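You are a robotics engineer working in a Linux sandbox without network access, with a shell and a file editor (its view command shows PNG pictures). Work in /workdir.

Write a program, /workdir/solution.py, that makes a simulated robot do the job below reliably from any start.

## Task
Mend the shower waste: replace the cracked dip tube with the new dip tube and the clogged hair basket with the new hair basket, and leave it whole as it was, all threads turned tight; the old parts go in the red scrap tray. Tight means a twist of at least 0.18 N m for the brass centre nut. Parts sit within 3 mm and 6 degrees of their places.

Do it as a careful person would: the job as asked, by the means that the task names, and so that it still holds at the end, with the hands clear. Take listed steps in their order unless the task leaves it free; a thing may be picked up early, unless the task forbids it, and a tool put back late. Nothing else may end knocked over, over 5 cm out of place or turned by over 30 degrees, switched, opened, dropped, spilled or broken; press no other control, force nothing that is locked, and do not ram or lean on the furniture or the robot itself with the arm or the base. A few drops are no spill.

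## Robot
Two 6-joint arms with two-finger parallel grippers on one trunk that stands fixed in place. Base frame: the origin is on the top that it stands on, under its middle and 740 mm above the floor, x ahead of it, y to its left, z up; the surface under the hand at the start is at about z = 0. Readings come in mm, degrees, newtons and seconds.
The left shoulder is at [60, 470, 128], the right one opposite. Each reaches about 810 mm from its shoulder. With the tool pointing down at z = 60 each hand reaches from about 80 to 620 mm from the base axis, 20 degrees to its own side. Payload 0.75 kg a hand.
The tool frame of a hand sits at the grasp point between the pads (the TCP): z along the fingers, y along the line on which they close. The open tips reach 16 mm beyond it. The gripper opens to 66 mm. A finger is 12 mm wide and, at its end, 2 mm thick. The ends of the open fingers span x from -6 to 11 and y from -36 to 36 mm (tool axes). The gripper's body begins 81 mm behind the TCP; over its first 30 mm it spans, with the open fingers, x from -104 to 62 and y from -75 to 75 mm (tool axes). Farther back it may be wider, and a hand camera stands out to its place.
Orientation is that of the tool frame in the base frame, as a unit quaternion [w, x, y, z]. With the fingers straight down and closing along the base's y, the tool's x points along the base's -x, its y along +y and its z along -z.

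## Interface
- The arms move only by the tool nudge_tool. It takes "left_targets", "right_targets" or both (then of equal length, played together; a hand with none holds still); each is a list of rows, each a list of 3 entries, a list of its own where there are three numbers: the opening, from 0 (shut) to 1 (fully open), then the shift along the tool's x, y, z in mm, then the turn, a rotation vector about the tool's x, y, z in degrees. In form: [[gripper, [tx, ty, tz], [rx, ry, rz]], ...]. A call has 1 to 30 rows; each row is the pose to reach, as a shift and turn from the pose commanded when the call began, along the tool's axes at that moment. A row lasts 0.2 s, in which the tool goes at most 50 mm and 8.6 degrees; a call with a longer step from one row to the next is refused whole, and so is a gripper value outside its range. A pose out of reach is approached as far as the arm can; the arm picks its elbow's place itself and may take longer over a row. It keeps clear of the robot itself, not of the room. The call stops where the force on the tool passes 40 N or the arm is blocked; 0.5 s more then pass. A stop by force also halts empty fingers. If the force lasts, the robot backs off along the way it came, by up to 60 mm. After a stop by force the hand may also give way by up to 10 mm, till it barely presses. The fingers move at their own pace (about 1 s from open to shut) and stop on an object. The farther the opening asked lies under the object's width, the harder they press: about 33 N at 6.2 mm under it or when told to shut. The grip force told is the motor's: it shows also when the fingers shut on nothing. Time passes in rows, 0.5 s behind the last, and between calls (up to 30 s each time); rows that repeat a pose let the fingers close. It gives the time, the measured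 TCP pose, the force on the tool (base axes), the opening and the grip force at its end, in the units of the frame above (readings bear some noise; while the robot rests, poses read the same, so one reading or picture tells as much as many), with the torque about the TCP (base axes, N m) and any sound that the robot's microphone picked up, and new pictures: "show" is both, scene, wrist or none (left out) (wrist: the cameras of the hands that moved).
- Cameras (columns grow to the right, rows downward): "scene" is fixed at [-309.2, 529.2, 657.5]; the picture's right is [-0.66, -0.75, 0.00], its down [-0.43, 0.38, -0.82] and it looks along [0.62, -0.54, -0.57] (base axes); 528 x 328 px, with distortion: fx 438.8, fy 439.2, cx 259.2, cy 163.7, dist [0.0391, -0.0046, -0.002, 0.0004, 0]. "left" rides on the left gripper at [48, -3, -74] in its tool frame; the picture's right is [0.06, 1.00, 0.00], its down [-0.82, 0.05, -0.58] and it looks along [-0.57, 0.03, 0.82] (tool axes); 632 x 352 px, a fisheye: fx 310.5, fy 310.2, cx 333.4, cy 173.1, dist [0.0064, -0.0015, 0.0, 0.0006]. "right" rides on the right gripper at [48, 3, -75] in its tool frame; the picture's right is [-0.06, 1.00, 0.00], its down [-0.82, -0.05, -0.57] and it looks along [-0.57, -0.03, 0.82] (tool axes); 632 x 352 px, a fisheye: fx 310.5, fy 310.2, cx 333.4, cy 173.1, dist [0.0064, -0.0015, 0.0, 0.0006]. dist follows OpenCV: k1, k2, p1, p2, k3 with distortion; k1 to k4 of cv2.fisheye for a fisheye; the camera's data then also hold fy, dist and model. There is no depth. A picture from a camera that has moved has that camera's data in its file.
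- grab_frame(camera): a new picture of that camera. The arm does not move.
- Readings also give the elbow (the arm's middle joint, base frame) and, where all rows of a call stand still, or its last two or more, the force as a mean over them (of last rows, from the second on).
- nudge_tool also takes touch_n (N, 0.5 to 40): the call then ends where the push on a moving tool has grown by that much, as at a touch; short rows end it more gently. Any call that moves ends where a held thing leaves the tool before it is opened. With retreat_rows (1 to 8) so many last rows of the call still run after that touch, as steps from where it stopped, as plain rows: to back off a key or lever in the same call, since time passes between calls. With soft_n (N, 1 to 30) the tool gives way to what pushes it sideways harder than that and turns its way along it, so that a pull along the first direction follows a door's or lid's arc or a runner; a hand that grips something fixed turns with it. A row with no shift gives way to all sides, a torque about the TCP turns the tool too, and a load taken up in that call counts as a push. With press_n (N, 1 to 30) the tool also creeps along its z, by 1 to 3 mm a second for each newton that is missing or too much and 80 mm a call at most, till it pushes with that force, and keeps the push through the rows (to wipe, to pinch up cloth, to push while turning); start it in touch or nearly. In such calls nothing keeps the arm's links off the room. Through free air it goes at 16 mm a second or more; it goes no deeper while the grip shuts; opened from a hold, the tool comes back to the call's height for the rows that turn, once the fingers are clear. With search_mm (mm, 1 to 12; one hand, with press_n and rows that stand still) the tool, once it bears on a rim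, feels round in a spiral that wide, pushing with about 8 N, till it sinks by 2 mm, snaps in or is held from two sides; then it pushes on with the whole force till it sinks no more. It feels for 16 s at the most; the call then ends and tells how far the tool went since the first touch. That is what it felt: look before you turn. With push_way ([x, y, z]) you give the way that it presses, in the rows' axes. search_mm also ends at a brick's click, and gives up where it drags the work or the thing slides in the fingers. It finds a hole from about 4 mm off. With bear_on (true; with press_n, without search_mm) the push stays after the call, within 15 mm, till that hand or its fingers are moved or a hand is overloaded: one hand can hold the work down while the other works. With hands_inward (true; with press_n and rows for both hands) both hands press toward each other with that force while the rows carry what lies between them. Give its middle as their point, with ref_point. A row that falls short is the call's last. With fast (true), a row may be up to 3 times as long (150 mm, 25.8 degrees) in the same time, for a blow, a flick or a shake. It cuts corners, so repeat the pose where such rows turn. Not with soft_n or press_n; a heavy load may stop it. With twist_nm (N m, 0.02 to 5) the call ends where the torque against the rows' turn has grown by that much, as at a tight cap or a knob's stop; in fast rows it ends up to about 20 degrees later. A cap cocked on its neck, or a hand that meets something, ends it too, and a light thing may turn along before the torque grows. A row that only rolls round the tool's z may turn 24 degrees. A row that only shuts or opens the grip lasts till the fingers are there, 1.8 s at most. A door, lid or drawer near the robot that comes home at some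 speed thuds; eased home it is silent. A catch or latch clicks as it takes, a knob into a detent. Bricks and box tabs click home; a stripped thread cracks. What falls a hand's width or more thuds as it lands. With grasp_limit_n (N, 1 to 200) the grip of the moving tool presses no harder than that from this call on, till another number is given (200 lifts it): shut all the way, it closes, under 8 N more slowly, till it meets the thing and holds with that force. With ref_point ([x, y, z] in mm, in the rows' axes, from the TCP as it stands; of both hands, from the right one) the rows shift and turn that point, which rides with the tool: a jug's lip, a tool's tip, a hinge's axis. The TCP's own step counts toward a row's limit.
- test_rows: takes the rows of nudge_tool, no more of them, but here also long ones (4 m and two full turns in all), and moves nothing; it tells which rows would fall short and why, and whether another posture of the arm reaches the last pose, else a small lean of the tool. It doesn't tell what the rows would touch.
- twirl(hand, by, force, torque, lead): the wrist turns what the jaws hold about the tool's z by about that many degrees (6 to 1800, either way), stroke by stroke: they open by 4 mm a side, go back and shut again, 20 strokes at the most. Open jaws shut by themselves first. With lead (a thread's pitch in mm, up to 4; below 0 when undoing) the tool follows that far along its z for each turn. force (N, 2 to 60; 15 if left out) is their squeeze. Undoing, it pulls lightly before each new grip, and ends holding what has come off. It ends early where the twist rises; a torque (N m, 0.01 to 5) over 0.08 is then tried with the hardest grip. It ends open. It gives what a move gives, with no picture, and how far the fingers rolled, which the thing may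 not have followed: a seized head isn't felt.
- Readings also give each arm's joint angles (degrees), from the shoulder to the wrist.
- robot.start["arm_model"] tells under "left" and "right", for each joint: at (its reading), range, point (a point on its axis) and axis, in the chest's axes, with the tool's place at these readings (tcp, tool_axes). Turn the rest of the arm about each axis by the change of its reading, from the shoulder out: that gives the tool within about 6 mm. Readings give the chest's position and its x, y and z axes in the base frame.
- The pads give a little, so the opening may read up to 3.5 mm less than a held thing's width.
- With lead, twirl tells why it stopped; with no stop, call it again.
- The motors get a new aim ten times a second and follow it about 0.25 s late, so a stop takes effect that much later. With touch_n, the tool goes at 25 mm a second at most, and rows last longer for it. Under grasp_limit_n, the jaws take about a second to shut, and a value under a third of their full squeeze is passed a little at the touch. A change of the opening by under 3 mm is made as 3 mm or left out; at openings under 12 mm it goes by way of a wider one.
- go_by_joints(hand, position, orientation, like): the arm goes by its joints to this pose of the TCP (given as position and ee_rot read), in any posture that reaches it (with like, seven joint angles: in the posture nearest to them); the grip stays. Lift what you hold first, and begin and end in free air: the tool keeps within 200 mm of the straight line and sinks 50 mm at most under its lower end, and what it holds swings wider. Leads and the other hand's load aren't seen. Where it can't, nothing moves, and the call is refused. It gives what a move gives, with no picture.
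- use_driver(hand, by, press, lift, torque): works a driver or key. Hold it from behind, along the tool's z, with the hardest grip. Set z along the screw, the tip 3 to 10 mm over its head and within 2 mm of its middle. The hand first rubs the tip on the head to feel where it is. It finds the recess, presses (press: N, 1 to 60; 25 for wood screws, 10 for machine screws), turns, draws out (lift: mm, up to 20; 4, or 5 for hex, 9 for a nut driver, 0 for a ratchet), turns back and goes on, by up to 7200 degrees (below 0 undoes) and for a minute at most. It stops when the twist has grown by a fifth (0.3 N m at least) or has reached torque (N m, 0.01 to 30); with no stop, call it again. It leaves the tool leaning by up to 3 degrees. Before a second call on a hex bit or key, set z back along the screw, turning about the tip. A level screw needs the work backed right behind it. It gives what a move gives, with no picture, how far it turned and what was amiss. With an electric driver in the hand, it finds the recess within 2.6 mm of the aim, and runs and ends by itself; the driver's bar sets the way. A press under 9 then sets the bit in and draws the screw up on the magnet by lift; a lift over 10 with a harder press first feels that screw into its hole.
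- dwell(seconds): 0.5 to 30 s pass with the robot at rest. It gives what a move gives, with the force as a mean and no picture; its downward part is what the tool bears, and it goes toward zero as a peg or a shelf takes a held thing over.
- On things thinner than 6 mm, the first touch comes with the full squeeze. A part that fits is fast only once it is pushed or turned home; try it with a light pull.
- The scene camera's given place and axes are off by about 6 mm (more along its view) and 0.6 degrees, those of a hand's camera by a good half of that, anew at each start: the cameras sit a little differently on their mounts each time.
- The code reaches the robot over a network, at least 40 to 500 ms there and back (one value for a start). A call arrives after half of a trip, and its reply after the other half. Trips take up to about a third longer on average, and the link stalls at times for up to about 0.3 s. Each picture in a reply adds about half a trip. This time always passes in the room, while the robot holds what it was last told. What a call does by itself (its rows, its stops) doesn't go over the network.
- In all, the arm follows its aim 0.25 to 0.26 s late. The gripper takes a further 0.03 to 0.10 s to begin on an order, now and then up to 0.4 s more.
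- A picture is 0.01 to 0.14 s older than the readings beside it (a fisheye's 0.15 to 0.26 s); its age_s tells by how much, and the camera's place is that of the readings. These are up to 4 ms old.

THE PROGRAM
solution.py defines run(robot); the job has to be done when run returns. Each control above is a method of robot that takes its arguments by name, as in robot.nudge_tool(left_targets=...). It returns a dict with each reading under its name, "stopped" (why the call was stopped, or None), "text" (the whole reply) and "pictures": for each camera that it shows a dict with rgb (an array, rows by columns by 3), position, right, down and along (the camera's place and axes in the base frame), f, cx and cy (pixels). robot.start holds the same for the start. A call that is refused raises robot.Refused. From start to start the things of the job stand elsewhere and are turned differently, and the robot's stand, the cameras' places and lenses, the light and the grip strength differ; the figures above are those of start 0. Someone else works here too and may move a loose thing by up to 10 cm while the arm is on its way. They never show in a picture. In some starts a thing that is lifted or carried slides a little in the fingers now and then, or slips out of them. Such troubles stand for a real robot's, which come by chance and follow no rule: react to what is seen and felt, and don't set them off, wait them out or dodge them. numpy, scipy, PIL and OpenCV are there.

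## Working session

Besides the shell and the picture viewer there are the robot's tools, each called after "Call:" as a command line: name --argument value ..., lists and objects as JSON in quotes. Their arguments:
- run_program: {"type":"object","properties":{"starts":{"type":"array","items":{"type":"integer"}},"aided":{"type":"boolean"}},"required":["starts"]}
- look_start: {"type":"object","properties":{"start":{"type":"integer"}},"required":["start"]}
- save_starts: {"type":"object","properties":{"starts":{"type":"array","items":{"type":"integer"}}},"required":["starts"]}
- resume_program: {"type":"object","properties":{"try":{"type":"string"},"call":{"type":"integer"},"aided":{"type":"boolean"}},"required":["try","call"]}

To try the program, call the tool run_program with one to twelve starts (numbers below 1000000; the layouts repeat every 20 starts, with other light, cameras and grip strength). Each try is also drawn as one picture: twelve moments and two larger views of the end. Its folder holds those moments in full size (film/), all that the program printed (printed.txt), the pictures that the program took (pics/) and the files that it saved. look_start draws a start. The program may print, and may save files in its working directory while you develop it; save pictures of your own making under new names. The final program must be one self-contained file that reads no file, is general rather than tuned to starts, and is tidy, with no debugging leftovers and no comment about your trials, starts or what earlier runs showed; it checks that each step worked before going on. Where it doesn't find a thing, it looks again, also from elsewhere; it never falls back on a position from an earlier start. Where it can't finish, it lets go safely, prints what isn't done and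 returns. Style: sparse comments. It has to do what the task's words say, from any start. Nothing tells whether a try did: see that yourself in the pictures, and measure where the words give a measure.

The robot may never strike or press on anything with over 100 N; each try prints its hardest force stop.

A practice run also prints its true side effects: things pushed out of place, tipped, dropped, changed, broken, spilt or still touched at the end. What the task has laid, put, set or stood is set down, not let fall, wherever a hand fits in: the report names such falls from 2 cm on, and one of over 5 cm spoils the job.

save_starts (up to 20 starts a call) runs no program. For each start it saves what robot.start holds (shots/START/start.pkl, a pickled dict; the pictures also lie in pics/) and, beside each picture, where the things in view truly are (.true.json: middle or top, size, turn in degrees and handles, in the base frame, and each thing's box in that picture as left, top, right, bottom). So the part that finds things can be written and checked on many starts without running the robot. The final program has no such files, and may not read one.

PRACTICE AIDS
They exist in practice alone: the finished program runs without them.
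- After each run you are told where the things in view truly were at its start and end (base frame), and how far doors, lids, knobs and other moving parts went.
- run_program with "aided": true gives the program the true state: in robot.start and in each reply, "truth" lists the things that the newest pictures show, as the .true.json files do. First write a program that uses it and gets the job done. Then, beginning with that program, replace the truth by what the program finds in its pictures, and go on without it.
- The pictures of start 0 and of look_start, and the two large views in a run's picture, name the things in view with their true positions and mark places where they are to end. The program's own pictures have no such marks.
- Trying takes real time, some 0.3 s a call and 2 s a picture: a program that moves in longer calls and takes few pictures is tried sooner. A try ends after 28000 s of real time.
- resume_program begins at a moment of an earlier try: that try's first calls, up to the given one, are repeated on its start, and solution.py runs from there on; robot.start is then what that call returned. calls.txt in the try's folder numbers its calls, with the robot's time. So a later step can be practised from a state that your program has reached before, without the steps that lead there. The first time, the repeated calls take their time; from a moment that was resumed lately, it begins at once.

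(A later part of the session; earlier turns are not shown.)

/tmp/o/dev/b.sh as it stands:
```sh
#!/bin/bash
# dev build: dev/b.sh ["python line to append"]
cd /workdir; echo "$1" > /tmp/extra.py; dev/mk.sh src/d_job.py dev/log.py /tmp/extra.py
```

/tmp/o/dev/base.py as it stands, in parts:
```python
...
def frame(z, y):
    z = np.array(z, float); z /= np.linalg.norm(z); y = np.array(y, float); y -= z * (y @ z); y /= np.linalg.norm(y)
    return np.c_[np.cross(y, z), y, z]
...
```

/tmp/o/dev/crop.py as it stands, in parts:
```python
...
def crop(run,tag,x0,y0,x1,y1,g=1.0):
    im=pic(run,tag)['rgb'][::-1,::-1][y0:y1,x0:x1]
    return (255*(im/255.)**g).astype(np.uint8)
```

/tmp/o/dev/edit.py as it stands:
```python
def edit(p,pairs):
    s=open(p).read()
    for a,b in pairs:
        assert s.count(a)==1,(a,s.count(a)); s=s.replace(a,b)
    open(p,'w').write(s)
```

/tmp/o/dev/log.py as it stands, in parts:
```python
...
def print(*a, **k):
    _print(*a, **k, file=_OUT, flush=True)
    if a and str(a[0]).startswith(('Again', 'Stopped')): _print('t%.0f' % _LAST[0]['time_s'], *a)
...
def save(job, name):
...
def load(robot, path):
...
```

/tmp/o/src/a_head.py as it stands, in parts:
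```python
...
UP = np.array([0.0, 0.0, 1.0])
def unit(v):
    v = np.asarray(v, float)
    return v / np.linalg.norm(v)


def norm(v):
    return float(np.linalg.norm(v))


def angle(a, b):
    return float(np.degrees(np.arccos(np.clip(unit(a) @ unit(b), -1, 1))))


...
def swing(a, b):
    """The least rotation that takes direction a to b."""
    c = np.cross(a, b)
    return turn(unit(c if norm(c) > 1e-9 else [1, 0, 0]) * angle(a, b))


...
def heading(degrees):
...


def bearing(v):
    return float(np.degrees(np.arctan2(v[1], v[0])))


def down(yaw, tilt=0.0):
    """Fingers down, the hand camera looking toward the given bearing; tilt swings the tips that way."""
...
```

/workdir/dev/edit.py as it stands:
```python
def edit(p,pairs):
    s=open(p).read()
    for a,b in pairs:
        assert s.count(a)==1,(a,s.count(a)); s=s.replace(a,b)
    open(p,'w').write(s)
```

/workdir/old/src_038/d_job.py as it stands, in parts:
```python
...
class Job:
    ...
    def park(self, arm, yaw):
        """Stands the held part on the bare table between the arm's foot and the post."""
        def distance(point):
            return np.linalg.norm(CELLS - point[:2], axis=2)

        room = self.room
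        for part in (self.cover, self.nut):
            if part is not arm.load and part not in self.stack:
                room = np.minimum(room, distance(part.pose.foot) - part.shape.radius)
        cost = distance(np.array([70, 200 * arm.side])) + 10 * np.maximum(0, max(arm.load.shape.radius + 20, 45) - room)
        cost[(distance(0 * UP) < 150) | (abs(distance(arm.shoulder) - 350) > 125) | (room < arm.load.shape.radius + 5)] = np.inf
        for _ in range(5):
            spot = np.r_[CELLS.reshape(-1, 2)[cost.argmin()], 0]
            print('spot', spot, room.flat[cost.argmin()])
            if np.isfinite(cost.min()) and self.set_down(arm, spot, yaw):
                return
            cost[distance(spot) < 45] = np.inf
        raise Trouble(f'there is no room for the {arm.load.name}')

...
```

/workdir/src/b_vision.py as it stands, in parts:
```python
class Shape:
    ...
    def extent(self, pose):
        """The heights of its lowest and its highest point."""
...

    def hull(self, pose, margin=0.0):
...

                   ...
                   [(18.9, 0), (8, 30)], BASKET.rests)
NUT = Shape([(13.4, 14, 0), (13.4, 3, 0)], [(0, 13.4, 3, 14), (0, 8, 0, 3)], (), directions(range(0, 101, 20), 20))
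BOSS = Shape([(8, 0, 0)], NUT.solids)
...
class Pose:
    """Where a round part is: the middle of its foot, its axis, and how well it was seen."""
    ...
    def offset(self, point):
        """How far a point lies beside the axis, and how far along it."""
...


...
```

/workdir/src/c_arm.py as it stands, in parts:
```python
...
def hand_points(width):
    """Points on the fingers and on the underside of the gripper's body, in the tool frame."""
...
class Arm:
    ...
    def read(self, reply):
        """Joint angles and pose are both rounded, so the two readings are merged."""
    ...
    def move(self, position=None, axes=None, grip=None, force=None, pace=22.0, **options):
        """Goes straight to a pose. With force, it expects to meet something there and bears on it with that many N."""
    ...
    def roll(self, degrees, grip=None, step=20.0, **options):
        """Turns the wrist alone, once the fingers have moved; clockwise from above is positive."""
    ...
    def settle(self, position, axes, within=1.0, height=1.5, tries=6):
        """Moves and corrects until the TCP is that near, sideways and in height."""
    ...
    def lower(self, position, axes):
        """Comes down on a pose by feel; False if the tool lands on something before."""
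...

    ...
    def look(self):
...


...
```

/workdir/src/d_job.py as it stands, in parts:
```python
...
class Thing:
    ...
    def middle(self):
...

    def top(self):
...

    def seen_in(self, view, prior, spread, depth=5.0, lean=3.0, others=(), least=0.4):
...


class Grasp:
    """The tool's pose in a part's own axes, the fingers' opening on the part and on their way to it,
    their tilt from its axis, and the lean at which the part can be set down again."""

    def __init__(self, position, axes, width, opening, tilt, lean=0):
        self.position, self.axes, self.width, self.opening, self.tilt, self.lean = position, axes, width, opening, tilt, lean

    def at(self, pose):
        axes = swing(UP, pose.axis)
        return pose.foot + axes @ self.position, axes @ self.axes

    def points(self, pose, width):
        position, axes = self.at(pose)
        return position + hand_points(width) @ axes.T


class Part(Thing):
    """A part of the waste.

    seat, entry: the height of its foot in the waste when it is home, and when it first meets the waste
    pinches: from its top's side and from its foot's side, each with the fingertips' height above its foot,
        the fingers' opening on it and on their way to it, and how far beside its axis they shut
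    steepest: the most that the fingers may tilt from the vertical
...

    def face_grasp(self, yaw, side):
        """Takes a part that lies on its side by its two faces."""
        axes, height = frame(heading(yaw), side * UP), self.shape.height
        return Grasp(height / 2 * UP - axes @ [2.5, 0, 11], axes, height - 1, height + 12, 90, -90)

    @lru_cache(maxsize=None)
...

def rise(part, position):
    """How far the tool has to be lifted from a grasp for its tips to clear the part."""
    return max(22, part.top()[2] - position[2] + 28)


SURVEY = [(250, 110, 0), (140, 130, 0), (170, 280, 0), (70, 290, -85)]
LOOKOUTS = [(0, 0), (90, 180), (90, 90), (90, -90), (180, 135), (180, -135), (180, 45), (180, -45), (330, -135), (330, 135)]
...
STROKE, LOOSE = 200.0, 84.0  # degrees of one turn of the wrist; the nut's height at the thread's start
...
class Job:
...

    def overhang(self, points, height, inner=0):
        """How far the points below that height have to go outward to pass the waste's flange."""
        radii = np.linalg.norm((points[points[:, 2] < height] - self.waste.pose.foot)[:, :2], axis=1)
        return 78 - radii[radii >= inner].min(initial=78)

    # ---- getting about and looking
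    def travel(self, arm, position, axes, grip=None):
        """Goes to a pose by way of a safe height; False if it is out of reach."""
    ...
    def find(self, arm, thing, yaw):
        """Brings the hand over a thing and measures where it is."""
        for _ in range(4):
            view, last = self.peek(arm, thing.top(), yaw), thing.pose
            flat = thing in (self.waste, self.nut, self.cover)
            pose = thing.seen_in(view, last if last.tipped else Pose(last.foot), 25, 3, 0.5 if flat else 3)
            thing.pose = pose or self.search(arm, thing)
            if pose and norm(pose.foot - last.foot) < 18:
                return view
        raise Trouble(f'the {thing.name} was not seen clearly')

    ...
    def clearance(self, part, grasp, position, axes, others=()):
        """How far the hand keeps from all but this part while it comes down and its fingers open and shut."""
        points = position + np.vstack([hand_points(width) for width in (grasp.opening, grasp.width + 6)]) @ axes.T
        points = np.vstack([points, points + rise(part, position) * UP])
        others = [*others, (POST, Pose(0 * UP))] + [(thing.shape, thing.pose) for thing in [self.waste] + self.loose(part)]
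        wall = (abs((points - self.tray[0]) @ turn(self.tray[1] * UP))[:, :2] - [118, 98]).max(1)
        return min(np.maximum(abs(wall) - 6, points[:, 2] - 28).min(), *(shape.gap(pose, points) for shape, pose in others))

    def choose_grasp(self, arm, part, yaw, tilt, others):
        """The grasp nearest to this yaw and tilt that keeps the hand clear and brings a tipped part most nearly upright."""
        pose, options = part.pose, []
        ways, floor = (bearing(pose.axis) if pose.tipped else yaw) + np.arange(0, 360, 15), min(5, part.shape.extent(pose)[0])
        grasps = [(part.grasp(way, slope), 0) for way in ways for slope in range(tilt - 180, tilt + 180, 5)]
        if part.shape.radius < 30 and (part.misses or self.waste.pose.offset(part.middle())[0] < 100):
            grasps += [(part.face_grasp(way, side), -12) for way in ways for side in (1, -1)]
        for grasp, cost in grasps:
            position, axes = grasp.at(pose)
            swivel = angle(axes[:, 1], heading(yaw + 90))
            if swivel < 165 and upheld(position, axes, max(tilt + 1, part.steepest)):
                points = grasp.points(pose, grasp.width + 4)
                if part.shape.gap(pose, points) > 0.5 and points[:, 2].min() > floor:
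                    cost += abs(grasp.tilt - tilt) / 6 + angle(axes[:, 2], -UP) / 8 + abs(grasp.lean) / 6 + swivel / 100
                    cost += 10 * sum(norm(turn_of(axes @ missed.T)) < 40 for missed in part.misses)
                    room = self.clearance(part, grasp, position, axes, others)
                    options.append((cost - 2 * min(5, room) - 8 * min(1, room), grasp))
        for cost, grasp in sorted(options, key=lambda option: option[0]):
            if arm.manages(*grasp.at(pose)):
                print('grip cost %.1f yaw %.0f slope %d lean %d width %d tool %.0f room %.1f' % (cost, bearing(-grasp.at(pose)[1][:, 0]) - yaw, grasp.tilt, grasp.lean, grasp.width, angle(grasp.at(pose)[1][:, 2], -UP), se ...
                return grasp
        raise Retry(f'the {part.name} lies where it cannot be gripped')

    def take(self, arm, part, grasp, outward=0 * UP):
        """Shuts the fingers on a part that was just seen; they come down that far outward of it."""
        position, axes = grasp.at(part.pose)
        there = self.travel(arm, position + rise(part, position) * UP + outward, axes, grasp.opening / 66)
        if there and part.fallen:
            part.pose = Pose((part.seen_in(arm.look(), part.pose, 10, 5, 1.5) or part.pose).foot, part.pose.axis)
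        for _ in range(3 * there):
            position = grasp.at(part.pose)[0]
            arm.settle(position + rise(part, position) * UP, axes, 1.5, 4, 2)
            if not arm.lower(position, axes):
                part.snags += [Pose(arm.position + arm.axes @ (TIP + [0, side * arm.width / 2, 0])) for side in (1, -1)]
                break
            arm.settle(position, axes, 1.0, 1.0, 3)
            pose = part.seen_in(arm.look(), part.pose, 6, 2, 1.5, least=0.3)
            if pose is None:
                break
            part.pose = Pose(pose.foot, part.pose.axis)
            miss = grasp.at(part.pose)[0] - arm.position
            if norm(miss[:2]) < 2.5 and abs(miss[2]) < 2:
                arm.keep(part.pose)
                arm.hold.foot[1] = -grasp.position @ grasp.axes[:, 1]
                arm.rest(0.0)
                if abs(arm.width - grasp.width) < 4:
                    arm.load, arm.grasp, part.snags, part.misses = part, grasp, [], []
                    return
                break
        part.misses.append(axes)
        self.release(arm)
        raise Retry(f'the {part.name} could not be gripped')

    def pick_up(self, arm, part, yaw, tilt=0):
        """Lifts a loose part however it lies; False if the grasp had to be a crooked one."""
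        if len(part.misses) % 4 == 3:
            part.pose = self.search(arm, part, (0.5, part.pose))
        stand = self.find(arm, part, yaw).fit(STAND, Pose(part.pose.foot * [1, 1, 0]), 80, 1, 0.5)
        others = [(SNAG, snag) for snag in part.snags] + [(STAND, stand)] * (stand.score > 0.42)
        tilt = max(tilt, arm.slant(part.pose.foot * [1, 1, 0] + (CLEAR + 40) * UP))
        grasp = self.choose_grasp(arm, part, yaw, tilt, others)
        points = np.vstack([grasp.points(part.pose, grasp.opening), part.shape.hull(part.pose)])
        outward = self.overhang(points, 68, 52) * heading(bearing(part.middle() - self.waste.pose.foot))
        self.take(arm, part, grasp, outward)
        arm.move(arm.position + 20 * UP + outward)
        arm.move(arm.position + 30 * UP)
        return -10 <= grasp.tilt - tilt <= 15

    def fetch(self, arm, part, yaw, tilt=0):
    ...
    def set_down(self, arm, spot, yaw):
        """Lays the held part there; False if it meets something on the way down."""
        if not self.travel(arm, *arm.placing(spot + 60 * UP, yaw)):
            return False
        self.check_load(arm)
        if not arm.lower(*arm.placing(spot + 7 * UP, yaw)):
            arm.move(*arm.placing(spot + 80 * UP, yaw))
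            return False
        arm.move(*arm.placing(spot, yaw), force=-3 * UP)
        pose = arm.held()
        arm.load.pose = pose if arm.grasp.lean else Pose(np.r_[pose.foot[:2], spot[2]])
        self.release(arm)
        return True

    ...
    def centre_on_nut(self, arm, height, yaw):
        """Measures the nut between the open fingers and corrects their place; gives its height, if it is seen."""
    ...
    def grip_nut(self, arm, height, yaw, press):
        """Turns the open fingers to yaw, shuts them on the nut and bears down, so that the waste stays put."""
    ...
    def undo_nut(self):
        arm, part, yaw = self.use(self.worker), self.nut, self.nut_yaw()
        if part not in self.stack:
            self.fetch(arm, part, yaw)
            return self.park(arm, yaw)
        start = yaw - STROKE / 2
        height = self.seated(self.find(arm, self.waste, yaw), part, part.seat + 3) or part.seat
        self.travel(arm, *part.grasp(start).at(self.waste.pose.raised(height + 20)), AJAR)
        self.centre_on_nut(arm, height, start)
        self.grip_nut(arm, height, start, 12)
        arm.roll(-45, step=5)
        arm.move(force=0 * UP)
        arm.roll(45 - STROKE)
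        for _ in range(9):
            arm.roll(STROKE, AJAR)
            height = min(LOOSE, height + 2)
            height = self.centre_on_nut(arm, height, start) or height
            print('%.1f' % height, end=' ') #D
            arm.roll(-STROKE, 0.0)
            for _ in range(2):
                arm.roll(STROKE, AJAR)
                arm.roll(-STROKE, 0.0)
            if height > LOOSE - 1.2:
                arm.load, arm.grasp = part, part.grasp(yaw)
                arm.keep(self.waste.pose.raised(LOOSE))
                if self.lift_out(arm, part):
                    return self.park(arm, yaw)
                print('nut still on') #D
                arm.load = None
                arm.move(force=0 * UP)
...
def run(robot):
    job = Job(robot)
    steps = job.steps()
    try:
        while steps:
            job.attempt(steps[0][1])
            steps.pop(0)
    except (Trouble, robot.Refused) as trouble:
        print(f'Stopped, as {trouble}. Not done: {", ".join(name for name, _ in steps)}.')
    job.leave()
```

View /tmp/m.png

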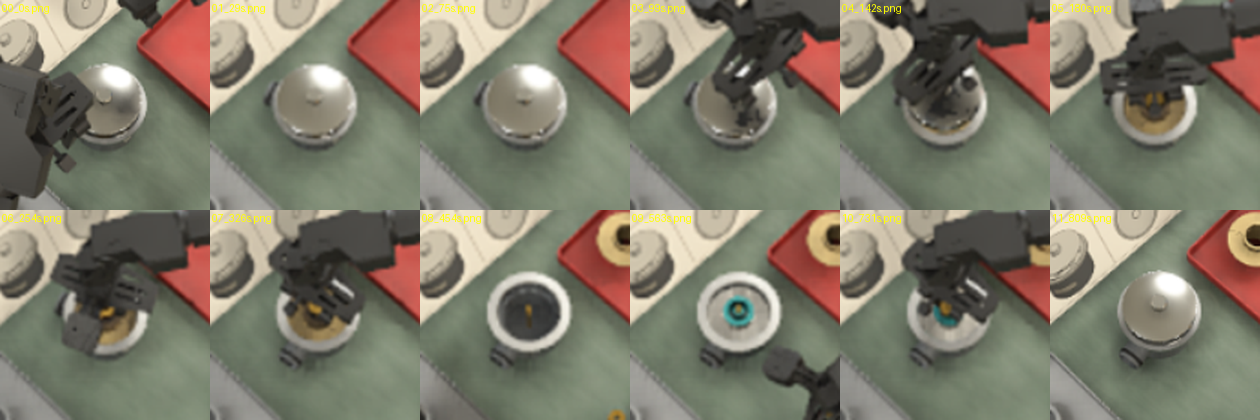

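View /tmp/m2.png

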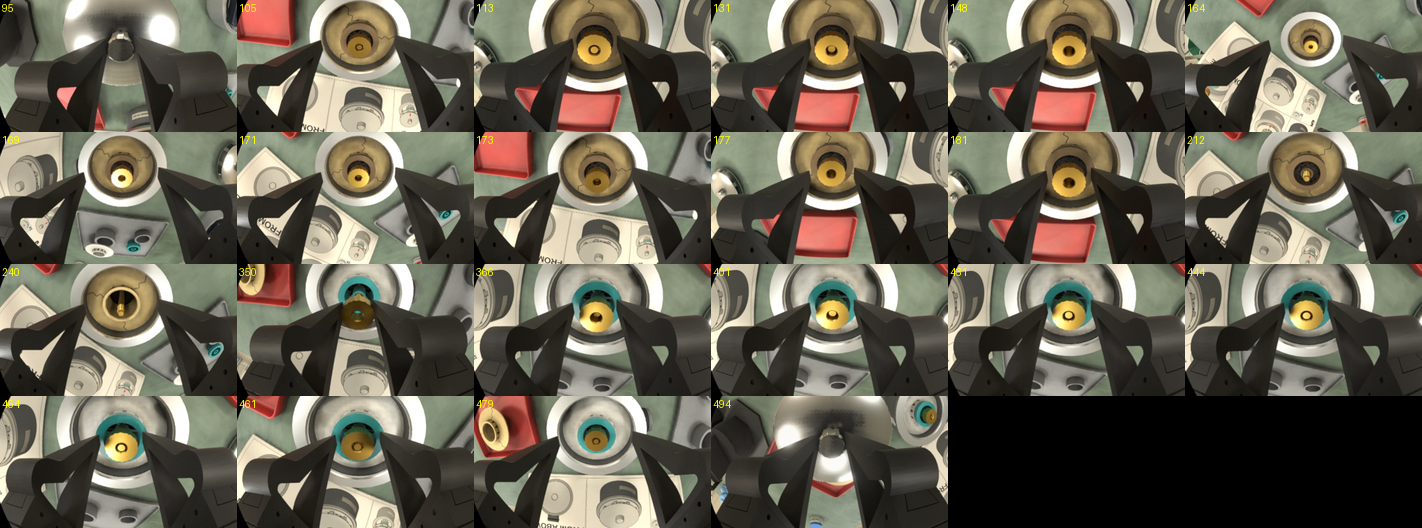

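```bash
cd /workdir; python3 - <<'E'
from PIL import Image, ImageDraw
ids=[139,148,156,164,173,177,181,189,199,203]
W=Image.new('RGB',(5*300,2*260))
for i,k in enumerate(ids):
    im=Image.open('/workdir/runs/060_start242/pics/%03d_right.png'%k).crop((180,0,480,260)); ImageDraw.Draw(im).text((2,2),str(k),fill='yellow'); W.paste(im,(i%5*300,i//5*260))
W.save('/tmp/m2.png')
E
sed -n 120,185p runs/060_start242/calls.txt | awk '{printf "%s:%s ",$1,$2}'; cat runs/060_start242/pics/156_right.json; echo; cat runs/060_start242/pics/189_right.json
```

```text
120:248.2 121:251.1 122:254.5 123:257.5 124:260.5 125:261.7 126:262.5 127:264.4 128:265.2 129:266.1 130:267.3 131:268.7 132:272.7 133:273.4 134:282.0 135:282.8 136:288.8 137:289.6 138:293.2 139:294.0 140:302.5 141:303.2 142:309.1 143:310.2 144:311.0 145:312.4 146:313.4 147:314.3 148:315.1 149:316.3 150:317.2 151:319.6 152:320.6 153:322.9 154:325.8 155:326.6 156:328.0 157:329.2 158:332.3 159:336.1 160:339.1 161:342.5 162:345.6 163:346.8 164:347.6 165:349.0 166:354.6 167:356.2 168:357.0 169:360.5 170:361.6 171:362.6 172:363.6 173:364.9 174:366.7 175:369.7 176:370.5 177:372.0 178:373.2 179:375.3 180:376.5 181:377.2 182:379.1 183:380.3 184:381.0 185:382.4 {"position": [363.2, -168.7, 186.1], "right": [-0.9267, -0.3757, 0.009], "down": [-0.298, 0.7493, 0.5914], "along": [-0.229, 0.5454, -0.8063], "f": 310.5, "cx": 333.4, "cy": 173.1, "fy": 310.2, "dist": [0.0064, -0.0015, 0.0, 0.0006], "model": "fisheye", "age_s": 0.206}
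{"position": [345.4, -78.6, 171.8], "right": [0.9987, 0.0432, -0.0243], "down": [0.0493, -0.8236, 0.5649], "along": [0.0044, -0.5654, -0.8248], "f": 310.5, "cx": 333.4, "cy": 173.1, "fy": 310.2, "dist": [0.0064, -0.0015, 0.0, 0.0006], "model": "fisheye", "age_s": 0.191}
```

View /tmp/m2.png

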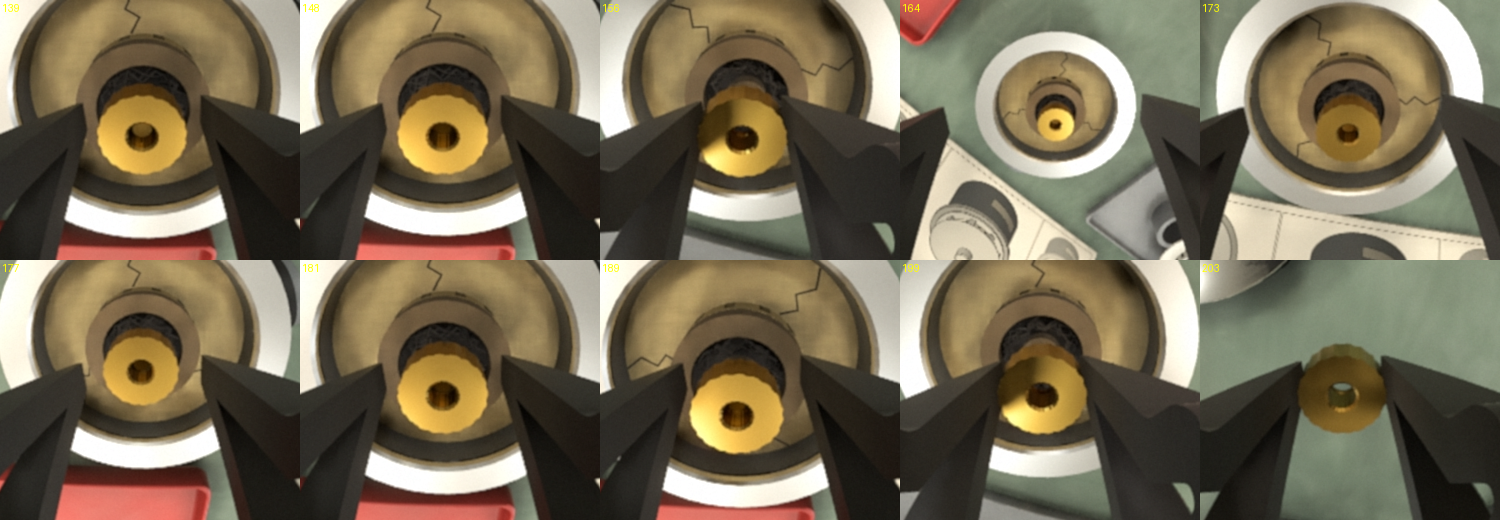

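```bash
cd /workdir; cat dev/t_tight.py dev/slip.py dev/relost.py; cat /tmp/dbg.py; cat dev/t_case.py
```

```text
import sys; sys.argv=sys.argv[:1]+['none']+sys.argv[1:]
exec(open('/workdir/dev/t_case.py').read())
import types
R=types.SimpleNamespace(start=pickle.load(open('shots/0/start.pkl','rb'))); arm=Arm(R,'left')
J.tray=(np.array([900,900,4.]),0); J.waste.pose=Pose([338,15,0]); J.restack([J.old_tube,J.old_basket])
for q in J.parts: q.pose=Pose([900,900,0])
def case(part,name,mid,axis):
    part.pose=Pose(np.array(mid)-unit(axis)*part.shape.height/2,axis); t0=time.time(); print('%-28s'%name,end=' ')
    try:
        g=J.choose_grasp(arm,part,arm.toward(part.pose.foot),arm.slant(part.pose.foot*[1,1,0]+(CLEAR+40)*UP),[])
    except Retry as e: print(e)
w=J.waste.pose
for b in (160,100,220,280,30):
    case(J.nut,f'side tang r69 b{b}',w.at(13.4)+69*heading(b),heading(b+90))
    case(J.nut,f'side skew r70 b{b}',w.at(13.4)+70*heading(b),heading(b+45))
    case(J.nut,f'side rad r62 b{b}',w.at(13.4)+62*heading(b),heading(b))
    case(J.nut,f'up r69 b{b}',w.at(7)+69*heading(b),UP)
    case(J.nut,f'down r69 b{b}',w.at(7)+69*heading(b),-UP)
    case(J.nut,f'in gap tang b{b}',w.at(70)+37*heading(b),heading(b+90))
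    case(J.nut,f'in gap rad b{b}',w.at(68.4)+40*heading(b),heading(b))
    case(J.new_basket,f'basket side tang b{b}',w.at(22)+80*heading(b),heading(b+90)+.2*UP)

# forced slips
import random as _rnd
_SLIP = dict(n={}, due=None, rng=None, per=1, p=1.0, mean=5.0)
_take = Job.take
def _taken(self, arm, part, *a, **k):
    r = _take(self, arm, part, *a, **k)
    arm_slip(arm, part)
    return r
def arm_slip(arm, part):
    if _SLIP['rng'] is None: _SLIP['rng'] = _rnd.Random(int(abs(arm.position[0]) * 1000))
    n = _SLIP['n'].get(part.name, 0)
    _SLIP['due'] = None
    if n < _SLIP['per'] and _SLIP['rng'].random() < _SLIP['p']:
        _SLIP.update(due=min(14, _SLIP['rng'].expovariate(1 / _SLIP['mean'])), z=arm.position[2] + (30 if part.name == 'cover' else 15), t=None)
Job.take = _taken
_lift_out = Job.lift_out
def _lifted(self, arm, part):
    if part is self.nut: arm_slip(arm, part)
    return _lift_out(self, arm, part)
Job.lift_out = _lifted
_send2 = Arm.send
def _slipping(self, aims, **k):
    S = _SLIP
    if self.load and S['due'] is not None:
        if S['t'] is None and self.position[2] > S['z']: S['t'] = self.reply['time_s']
        if S['t'] is not None:
            row = int((S['t'] + S['due'] - self.reply['time_s']) / 0.2)
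            if row < len(aims) - 1 and self.load not in _JOB[0].stack:
                row = max(row, 0); S['due'] = None
                S['n'][self.load.name] = S['n'].get(self.load.name, 0) + 1
                aims = aims[:row + 4]
                p, a = aims[0]
                rows = [[0.0 if i < row else min(1, (self.grasp.width + 12) / 66), ((q - p) @ a).tolist(), turn_of(a.T @ b).tolist()] for i, (q, b) in enumerate(aims[1:])]
                self.read(self.robot.nudge_tool(**{self.name + '_targets': (rows + rows[-1:] * 2)[:30]}))
                print('  SLIP', self.load.name, self.held().foot)
                self.move.__func__(self, self.position + 25 * UP) if False else None
                self.reply['stopped'] = 'slip'; self.forced = True
                return self.reply
    return _send2(self, aims, **k)
Arm.send = _slipping
_move = Arm.move
def _moved(self, *a, **k):
    load = self.load
    self.forced = False
    r = _move(self, *a, **k)
    if self.forced and self.load:
        self.load = None; load.pose = self.held()
        raise Lost(self, load)
    return r
Arm.move = _moved
_rest = Arm.rest
def _rested(self, *a, **k):
    if getattr(self, 'forced', False) and self.load: self.grip = min(1, (self.grasp.width + 12) / 66)
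    return _rest(self, *a, **k)
Arm.rest = _rested
_JOB = [None]
_init = Job.__init__
def _inited(self, robot):
    _init(self, robot); _JOB[0] = self
Job.__init__ = _inited
def true_of(arm, part):
    return next((t for t in arm.reply.get('truth', []) if 'centre' in t and t['name'] == TRUE[part.name]), None)
def relost(hand, name, at):
    real = Job.attempt
    def first(self, step):
        type(self).attempt = real
        arm, part = getattr(self, hand), getattr(self, name)
        part.pose = Pose(at); arm.grip = 0.6
        try: self.locate(arm, part)
        finally: dump()
        return real(self, step)
    Job.attempt = first
import sys; sys.argv=sys.argv[:1]+['none']
exec(open('/workdir/dev/t_case.py').read())
L=entries('runs/059_start293'); J.restack([J.old_tube,J.old_basket]); J.waste.pose=Pose([339.1,13.5,-.9]); others=[(J.waste.shape,J.waste.pose)]
for idx in ((1,2,3),(34,35,36)):
    e=L[idx[2]]; g=125; middle=e['position']-e['tool']@[g/3,0,-g]; print('middle',middle)
    for i in idx:
        v=view_of(L[i]); G=v.guesses(J.nut,middle,22,40,others)
        print(i,[(p.at(7).round().tolist(),round(angle(p.axis,UP)),round(bearing(p.axis)),round(v.merit(J.nut,p),2)) for p in G[:4]])
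        p=v.fit(NUT.all_round(),Pose([281.9,38.3,9.1],heading(-150)),4,5,8,others); print('   true',p.at(7).round(),round(bearing(p.axis)),round(v.merit(J.nut,p),2))
import sys,io,contextlib
exec(open('/workdir/dev/show.py').read().split("if __name__")[0])
exec(open('/workdir/src/d_job.py').read())
near,wide=pickle.load(open('dev/cases.pkl','rb'))
_A=Arm; Arm=lambda *a:None; J=Job(None); Arm=_A
def setup(c):
    J.restack([getattr(J,n) for n in c['stack']]); J.waste.pose=Pose(c['waste'])
    return next(p for p in J.parts if p.name==c['name']),[(J.waste.shape,J.waste.pose)]
def pick(a): return [int(x) for x in a.split(',')] if ',' in a else list(range(200))[slice(*[int(y) if y else None for y in a.split(':')])]
if __name__=='__main__' and sys.argv[1]=='near':
    for k in pick(sys.argv[2]):
        if k>=len(near): break
        c=near[k]; part,others=setup(c); DEBUG=[]; t0=time.time()
        m,p=part.made_out([view_of(e) for e in c['views']],c['middle'],others)
        if p: pickle.dump((p.foot,p.axis),open('/tmp/pose%d.pkl'%k,'wb'))
        off=norm(c['middle']-c['truth']['centre'])
        if p is None: print(k,c['name'],'None','off %.0f'%off); continue
        alt=max([d for d in DEBUG if angle(d[1].axis,p.axis)>30 or norm(d[1].foot-p.foot)>15],key=lambda d:d[0],default=None)
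        e=p.at(part.shape.height/2)-c['truth']['centre']; ok=abs(angle(p.axis,UP)-c['truth']['tilt'])<7 and norm(e)<15
        print('%2d %-14s true %3d off %3.0f | %s %.2f tilt %3.0f err %s | alt %s  %.0fs'%(k,c['name'],c['truth']['tilt'],off,'ok ' if ok else 'BAD',m,angle(p.axis,UP),e.round(),alt and '%.2f tilt %.0f'%(alt[0],angle(alt[1].axis,UP)),time.time()-t0),flush=True)
if __name__=='__main__' and sys.argv[1]=='wide':
    sel=[k for k,c in enumerate(wide) if c['name']=='nut' or c['truth']['tilt']>5 or norm((c['truth']['centre']-c['waste'])[:2])<80] if sys.argv[2]!='all' else range(len(wide))
    for k in sel[int(sys.argv[3])::2]:
        c=wide[k]; part,others=setup(c); t0=time.time(); v=view_of(c['view']); T=np.array(c['truth']['centre'],float); h=part.shape.height/2
        up=v.fit(part.shape,Pose(c['point']*[1,1,0]+2*UP),170,8,4)
        G=v.guesses(part,c['point'],150,45,others)
        def tag(p):
            d=p.at(h)-T; ray=unit(T-v.eye); return '%.2f%s'%(v.merit(part,p),'*' if norm(d)<28 else '~' if norm(np.cross(d,ray))<22 else ' ')
        print('%2d %-7s %-14s tilt %3d r %3.0f z %2.0f d %3.0f | up %s | %s | %.0fs'%(k,c['src'],c['name'],c['truth']['tilt'],norm((T-c['waste'])[:2]),T[2],norm((T-c['point'])[:2]),tag(up),' '.join(tag(g) for g in G[:6]),time.time()-t0),flush=True)

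if __name__=='__main__' and sys.argv[1]=='grip':
    import types
    R=types.SimpleNamespace(start=pickle.load(open('shots/0/start.pkl','rb'))); arms={n:Arm(R,n) for n in ('left','right')}
    J.tray=(np.array([900,900,4.]),0)
    for k in pick(sys.argv[2]):
        c=near[k]; part,others=setup(c)
        for q in J.parts: q.pose=Pose([900,900,0])
        part.pose=Pose(*pickle.load(open('/tmp/pose%d.pkl'%k,'rb'))); arm=arms[c['views'][0]['hand']]; t0=time.time()
        print(k,c['name'],c['truth']['tilt'],'r %.0f'%J.waste.pose.offset(part.middle())[0],end=': ')
        try: J.choose_grasp(arm,part,arm.toward(part.pose.foot),arm.slant(part.pose.foot*[1,1,0]+(CLEAR+40)*UP),[])
        except Retry as e: print(e)
```

```bash
cd /workdir; cat > /tmp/e.py <<'E'
exec(open('dev/edit.py').read())
edit('src/d_job.py',[
('''    their tilt from its axis, and the lean at which the part can be set down again."""

    def __init__(self, position, axes, width, opening, tilt, lean=0):
        self.position, self.axes, self.width, self.opening, self.tilt, self.lean = position, axes, width, opening, tilt, lean
''','''    their tilt, and the lean at which the part can be set down again. A rough grasp may turn the part as it shuts."""

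    def __init__(self, position, axes, width, opening, tilt, lean=0, rough=False):
        self.position, self.axes, self.width, self.opening = position, axes, width, opening
        self.tilt, self.lean, self.rough = tilt, lean, rough
'''),
('''        return position + hand_points(width) @ axes.T


class Part''','''        return position + hand_points(width) @ axes.T

    def rise(self, shape, axes):
        """The lift with which the tips of a tool that is turned like this clear the part."""
        own = axes @ self.axes.T
        return max(22, shape.extent(Pose(-own @ self.position, own[:, 2]))[1] + 28) * UP


class Part'''),
('''    def face_grasp(self, yaw, side):
        """Takes a part that lies on its side by its two faces."""
        axes, height = frame(heading(yaw), side * UP), self.shape.height
        return Grasp(height / 2 * UP - axes @ [2.5, 0, 11], axes, height - 1, height + 12, 90, -90)
''','''    def rough_grasp(self, yaw, tilt):
        """Takes the part across its middle, whichever way it lies; yaw and tilt are those in the room."""
        axes = swing(UP, self.pose.axis).T @ down(yaw, tilt)
        width = round(np.ptp(self.shape.hull(Pose(0 * UP)) @ axes[:, 1]))
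        return Grasp(self.shape.height / 2 * UP - axes @ [2.5, 0, 11], axes, width, min(66, width + 12), tilt, rough=True)
'''),
('''def rise(part, position):
    """How far the tool has to be lifted from a grasp for its tips to clear the part."""
    return max(22, part.top()[2] - position[2] + 28)


''',''),
('''    def overhang(self, points, height, inner=0):
        """How far the points below that height have to go outward to pass the waste's flange."""
        radii = np.linalg.norm((points[points[:, 2] < height] - self.waste.pose.foot)[:, :2], axis=1)
        return 78 - radii[radii >= inner].min(initial=78)
''','''    def overhang(self, points, height):
        """How far the points below that height have to go outward to pass the waste's flange."""
        return 78 - np.linalg.norm((points[points[:, 2] < height] - self.waste.pose.foot)[:, :2], axis=1).min(initial=78)
'''),
('points + rise(part, position) * UP])','points + grasp.rise(part.shape, axes)])'),
('''        grasps = [(part.grasp(way, slope), 0) for way in ways for slope in range(tilt - 180, tilt + 180, 5)]
        if part.shape.radius < 30 and (part.misses or self.waste.pose.offset(part.middle())[0] < 100):
            grasps += [(part.face_grasp(way, side), -12) for way in ways for side in (1, -1)]
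        for grasp, cost in grasps:
''','''        grasps = [part.grasp(way, slope) for way in ways for slope in range(tilt - 180, tilt + 180, 5)]
        if pose.tipped and part.shape.radius < 30 and (part.misses or self.waste.pose.offset(part.middle())[0] < 110):
            grasps += [part.rough_grasp(way, slope) for way in ways for slope in range(-50, 51, 10)]
        for grasp in grasps:
'''),
('''                    cost += abs(grasp.tilt - tilt) / 6 + angle(axes[:, 2], -UP) / 8 + abs(grasp.lean) / 6 + swivel / 100
''','''                    cost = 12 + grasp.width / 5 if grasp.rough else (abs(grasp.tilt - tilt) + abs(grasp.lean)) / 6
                    cost += angle(axes[:, 2], -UP) / 8 + swivel / 100
'''),
("print('grip cost %.1f yaw %.0f slope %d lean %d width %d tool %.0f room %.1f' % (cost,","print('grip', 'rough' * grasp.rough, 'cost %.1f yaw %.0f slope %d lean %d width %d tool %.0f room %.1f' % (cost,"),
('''        position, axes = grasp.at(part.pose)
        there = self.travel(arm, position + rise(part, position) * UP + outward, axes, grasp.opening / 66)
        if there and part.fallen:
            part.pose = Pose((part.seen_in(arm.look(), part.pose, 10, 5, 1.5) or part.pose).foot, part.pose.axis)
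        for _ in range(3 * there):
            position = grasp.at(part.pose)[0]
            arm.settle(position + rise(part, position) * UP, axes, 1.5, 4, 2)
''','''        position, axes = grasp.at(part.pose)
        rise = grasp.rise(part.shape, axes)
        there = self.travel(arm, position + rise + outward + 60 * part.fallen * UP, axes, grasp.opening / 66)
        if there and part.fallen:
            there = arm.lower(position + rise + outward, axes)
            part.pose = Pose((part.seen_in(arm.look(), part.pose, 10, 5, 1.5) or part.pose).foot, part.pose.axis)
        for _ in range(3 * there):
            position = grasp.at(part.pose)[0]
            arm.settle(position + rise, axes, 1.5, 4, 2)
'''),
('''                if abs(arm.width - grasp.width) < 4:
                    arm.load,''','''                if (8 if grasp.rough else grasp.width - 4) < arm.width < grasp.width + 4:
                    grasp.width = min(grasp.width, arm.width + 4)
                    arm.load,'''),
('''        outward = self.overhang(points, 68, 52) * heading(bearing(part.middle() - self.waste.pose.foot))
''','''        beside = (part.middle() - self.waste.pose.foot) * [1, 1, 0]
        outward = self.overhang(points, 68) * unit(beside) if norm(beside) > 52 else 0 * UP
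'''),
('''        return -10 <= grasp.tilt - tilt <= 15
''','''        return not grasp.rough and -10 <= grasp.tilt - tilt <= 15
'''),
('''        for _ in range(4):
            if self.pick_up(''','''        for _ in range(5):
            if self.pick_up('''),
("arm.load.pose = pose if arm.grasp.lean else Pose(np.r_[pose.foot[:2], spot[2]])","arm.load.pose = pose if angle(pose.axis, UP) > 15 else Pose(np.r_[pose.foot[:2], spot[2]])"),
('''        self.centre_on_nut(arm, height, start)
        self.grip_nut(arm, height, start, 12)
        arm.roll(-45, step=5)
        arm.move(force=0 * UP)
        arm.roll(45 - STROKE)
''','''        height = self.centre_on_nut(arm, height, start) or height
        self.grip_nut(arm, height, start, 12 if height < part.seat + 4 else 0)
        arm.roll(-45, step=5)
        arm.move(force=0 * UP)
        arm.roll(45 - STROKE)
'''),
("    except (Trouble, robot.Refused) as trouble:","    except Exception as trouble:"),
])
E
python3 /tmp/e.py && dev/b.sh && python3 dev/t_tight.py
```

```text
side tang r69 b160           grip rough cost 1.0 yaw 43 slope 30 lean 0 width 14 tool 30 room 5.8
side skew r70 b160           grip rough cost 3.6 yaw 43 slope 30 lean 0 width 27 tool 30 room 6.8
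side rad r62 b160            grip  cost -0.9 yaw 43 slope -50 lean 20 width 25 tool 40 room 7.2
up r69 b160                  grip  cost -11.7 yaw 45 slope 20 lean 0 width 25 tool 20 room 6.6
down r69 b160                grip  cost 29.0 yaw 34 slope -140 lean 110 width 25 tool 40 room 8.3
in gap tang b160             grip rough cost 3.8 yaw 41 slope -10 lean 0 width 14 tool 10 room 2.3
in gap rad b160              grip  cost 29.6 yaw 41 slope -35 lean 5 width 25 tool 55 room -1.6
basket side tang b160        grip rough cost 3.3 yaw 43 slope 10 lean 0 width 38 tool 10 room 9.8
side tang r69 b100           grip rough cost 0.8 yaw -25 slope 30 lean 0 width 14 tool 30 room 5.8
side skew r70 b100           grip rough cost 3.4 yaw -25 slope 30 lean 0 width 27 tool 30 room 6.8
side rad r62 b100            grip  cost -1.1 yaw -24 slope -50 lean 20 width 25 tool 40 room 7.2
up r69 b100                  grip  cost -11.9 yaw -30 slope 20 lean 0 width 25 tool 20 room 5.5
down r69 b100                grip  cost 28.7 yaw -5 slope -140 lean 110 width 25 tool 40 room 5.2
in gap tang b100             grip rough cost 0.9 yaw 156 slope 0 lean 0 width 14 tool 0 room 3.7
in gap rad b100              grip  cost 14.2 yaw 157 slope 95 lean -55 width 25 tool 5 room 2.5
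basket side tang b100        grip rough cost 3.1 yaw -27 slope 10 lean 0 width 38 tool 10 room 9.8
side tang r69 b220           grip rough cost 3.7 yaw 91 slope 40 lean 0 width 19 tool 40 room 5.2
side skew r70 b220           grip rough cost 4.3 yaw 105 slope 20 lean 0 width 27 tool 20 room 4.3
side rad r62 b220            grip  cost 2.9 yaw 114 slope -56 lean 25 width 25 tool 37 room 4.4
up r69 b220                  grip  cost -13.0 yaw 105 slope 16 lean 0 width 25 tool 16 room 4.8
down r69 b220                grip  cost 29.7 yaw 96 slope -139 lean 105 width 25 tool 41 room 8.3
in gap tang b220             grip rough cost 0.1 yaw -77 slope 0 lean 0 width 14 tool 0 room 3.7
in gap rad b220              grip  cost 12.4 yaw -78 slope 92 lean -50 width 25 tool 2 room 2.0
basket side tang b220        grip rough cost 3.9 yaw 107 slope 10 lean 0 width 38 tool 10 room 9.8
side tang r69 b280           grip rough cost 36.8 yaw -18 slope 10 lean 0 width 14 tool 10 room -2.1
side skew r70 b280           grip rough cost 38.3 yaw -19 slope 20 lean 0 width 27 tool 20 room -1.8
side rad r62 b280            grip rough cost 38.8 yaw 131 slope -10 lean 0 width 29 tool 10 room -1.8
up r69 b280                  grip  cost 20.6 yaw -30 slope 18 lean 0 width 25 tool 18 room -1.8
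down r69 b280                grip rough cost 39.3 yaw 136 slope -20 lean 0 width 27 tool 20 room -1.8
in gap tang b280             grip rough cost 2.9 yaw -19 slope 10 lean 0 width 14 tool 10 room 2.7
in gap rad b280              grip  cost 11.2 yaw -20 slope 95 lean -55 width 25 tool 5 room 2.5
basket side tang b280        grip  cost 35.2 yaw 48 slope 55 lean -5 width 47 tool 47 room -2.2
side tang r69 b30            grip rough cost 1.5 yaw -99 slope 30 lean 0 width 14 tool 30 room 5.8
side skew r70 b30            grip rough cost 4.1 yaw -98 slope 30 lean 0 width 27 tool 30 room 6.8
side rad r62 b30             grip  cost -0.1 yaw -97 slope -48 lean 20 width 25 tool 42 room 7.7
up r69 b30                   grip  cost -11.0 yaw -90 slope 22 lean 0 width 25 tool 22 room 5.7
down r69 b30                 grip rough cost 25.6 yaw -99 slope 10 lean 0 width 27 tool 10 room -0.6
in gap tang b30              grip rough cost 0.2 yaw 85 slope 0 lean 0 width 14 tool 0 room 3.7
in gap rad b30               grip  cost 12.5 yaw 85 slope 92 lean -50 width 25 tool 2 room 2.0
basket side tang b30         grip rough cost 3.8 yaw -100 slope 10 lean 0 width 38 tool 10 room 9.8
```

```bash
cd /workdir; python3 /tmp/dbg.py; sed -i 's/directions(range(0, 101, 20), 20))/directions((0, 20, 40, 60), 20) + directions((76, 90), 10))/' src/b_vision.py; dev/b.sh; echo; python3 /tmp/dbg.py; cat dev/mkcases.py
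```

```text
middle [273.43  33.42  11.78]
1 []
   true [275.  36.  10.] -151 0.6
2 []
   true [277.  35.   9.] -151 0.57
3 [([281.0, 37.0, 10.0], 64, -65, 0.51), ([278.0, 36.0, 11.0], 57, -166, 0.41), ([279.0, 35.0, 11.0], 38, 116, 0.36), ([280.0, 34.0, 13.0], 83, -110, 0.31)]
   true [276.  35.  10.] -150 0.62
middle [277.51  32.92  10.47]
34 [([280.0, 33.0, 30.0], 104, 40, 0.33), ([276.0, 26.0, 8.0], 72, -132, 0.21)]
   true [275.  36.   9.] -150 0.59
35 [([284.0, 15.0, 49.0], 52, 0, 0.0), ([276.0, 18.0, 57.0], 104, 176, 0.0), ([283.0, 35.0, 53.0], 103, 155, 0.0)]
   true [276.  35.   9.] -150 0.6
36 [([278.0, 35.0, 8.0], 60, -169, 0.39), ([278.0, 40.0, 10.0], 38, -84, 0.36), ([278.0, 39.0, 14.0], 28, -93, 0.32), ([279.0, 36.0, 13.0], 57, 101, 0.3)]
   true [276.  35.   9.] -150 0.68

middle [273.43  33.42  11.78]
1 []
   true [275.  36.  10.] -151 0.6
2 [([274.0, 34.0, 10.0], 90, 29, 0.58), ([276.0, 35.0, 10.0], 90, -151, 0.57), ([273.0, 18.0, 55.0], 77, -3, 0.0)]
   true [277.  35.   9.] -151 0.57
3 [([275.0, 36.0, 13.0], 92, -150, 0.61), ([281.0, 37.0, 10.0], 64, -65, 0.51), ([278.0, 36.0, 11.0], 57, -166, 0.41), ([280.0, 33.0, 13.0], 96, -112, 0.38)]
   true [276.  35.  10.] -150 0.62
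middle [277.51  32.92  10.47]
34 [([283.0, 36.0, 31.0], 82, -136, 0.25), ([280.0, 31.0, 27.0], 68, -147, 0.21), ([282.0, 33.0, 29.0], 68, -138, 0.17), ([311.0, 24.0, 50.0], 76, -121, 0.13)]
   true [275.  36.   9.] -150 0.59
35 [([274.0, 34.0, 10.0], 90, 29, 0.62), ([283.0, 30.0, 10.0], 95, 54, 0.44), ([283.0, 33.0, 10.0], 89, 80, 0.35), ([284.0, 15.0, 49.0], 52, 0, 0.0)]
   true [276.  35.   9.] -150 0.6
36 [([278.0, 35.0, 8.0], 60, -169, 0.39), ([282.0, 31.0, 10.0], 97, 103, 0.36), ([278.0, 40.0, 10.0], 38, -84, 0.36), ([278.0, 39.0, 14.0], 28, -93, 0.32)]
   true [276.  35.   9.] -150 0.68
# builds dev/cases.pkl: near (3 views) and wide (1 view) cases with the truth
exec(open('/workdir/dev/show.py').read().split("if __name__")[0])
import re, os
TRUE = {'cover': 'chrome waste cover', 'nut': 'brass centre nut', 'clogged basket': 'clogged hair basket', 'cracked tube': 'cracked dip tube', 'new tube': 'new dip tube', 'new basket': 'new hair basket'}
STACK={1:['old_tube','old_basket','nut'],2:['old_tube','old_basket'],3:['old_tube'],4:[],5:[],6:['new_tube'],7:['new_tube','new_basket'],8:['new_tube','new_basket','nut']}
STEP={'cover':1,'nut':2,'clogged basket':3,'cracked tube':4,'new tube':5,'new basket':6}
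slim=lambda e:{k:v for k,v in e.items() if k not in('fits','truth')}
def aim(es):
    A=np.zeros((3,3)); b=np.zeros(3)
    for e in es:
        d=unit(e['tool']@[-1/3,0,1]); M=np.eye(3)-np.outer(d,d); A+=M; b+=M@e['position']
    return np.linalg.solve(A+1e-6*np.eye(3),b)
near,wide=[],[]
for d in pickle.load(open('dev/drops.pkl','rb')):
    base=dict(src='039_%d'%d['s'],name=d['name'],truth=d['truth'],waste=d['waste'],stack=STACK[STEP[d['name']]])
    wide.append(dict(base,view=slim(d['views'][0]),point=np.r_[d['at'][:2],50]))
    if len(d['views'])==5: near.append(dict(base,views=[slim(e) for e in d['views'][2:]],middle=np.array(d['truth']['centre'])+[5,-5,6.]))
for r in sorted(glob.glob('runs/04[0-9]_start*')+glob.glob('runs/0[5-9][0-9]_start*')):
    if not os.path.exists(r+'/log.pkl'): continue
    T=open(r+'/dev.txt').read().split('\n')
    if not any(' examine ' in l for l in T): continue
    L=entries(r); step=0; ts=np.array([e['t'] for e in L])
    for l in T:
        m=re.match(r'\[s(\d).pkl',l)
        if m: step=int(m[1])
        m=re.match(r'\d+ t(\d+) (examine|search) (left|right) (.*)',l)
        if not m or m[4] not in TRUE: continue
        i=int(np.searchsorted(ts,float(m[1])+0.6)); es=L[i:i+(3 if m[2]=='examine' else 1)]
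        t=next((t for e in L[i:i+6] for t in e['truth'] or [] if t['name']==TRUE[m[4]] and 'centre' in t),None)
        if not t or not es: continue
        body=[f for e in L[:i] for f in e['fits'] if f[0][0][0]==66 and f[4]>.5][-1]
        base=dict(src=r[5:].replace('start',''),name=m[4],truth=t,waste=body[2],stack=STACK[step or STEP[m[4]]])
        if m[2]=='examine' and len(es)==3: near.append(dict(base,views=[slim(e) for e in es],middle=aim(es)))
        if m[2]=='search':
            e=es[0]; wide.append(dict(base,view=slim(e),point=e['position']-e['tool']@[60,0,-180]))
pickle.dump((near,wide),open('dev/cases.pkl','wb')); print(len(near),len(wide))
for k,c in enumerate(near): print(k,c['src'],c['name'],c['truth']['tilt'],(c['middle']-c['truth']['centre']).round(),'r %.0f z %.0f'%(norm((c['truth']['centre']-c['waste'])[:2]),c['truth']['centre'][2]))
```

```bash
cd /workdir; nproc; python3 dev/mkcases.py | head -1; cat > dev/allnear.sh <<'E'
#!/bin/bash
# allnear.sh out : all near cases in two processes
cd /workdir; (python3 dev/t_case.py near 0::2 > /tmp/n0.txt & python3 dev/t_case.py near 1::2 > /tmp/n1.txt; wait); sort -n /tmp/n0.txt /tmp/n1.txt > $1; grep -c ' ok ' $1; grep -v ' ok ' $1
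E
chmod +x dev/allnear.sh; time dev/allnear.sh /tmp/near_base.txt
```

```text
2
Still running in the background as job /tmp/bash_jobs.1000/15e22f23f076 (pid 17221).Traceback (most recent call last):
  File "/workdir/dev/mkcases.py", line 31, in <module>
    body=[f for e in L[:i] for f in e['fits'] if f[0][0][0]==66 and f[4]>.5][-1]
         ~~~~~~~~~~~~~~~~~~~~~~~~~~~~~~~~~~~~~~~~~~~~~~~~~~~~~~~~~~~~~~~~~~~^^^^
IndexError: list index out of range
```

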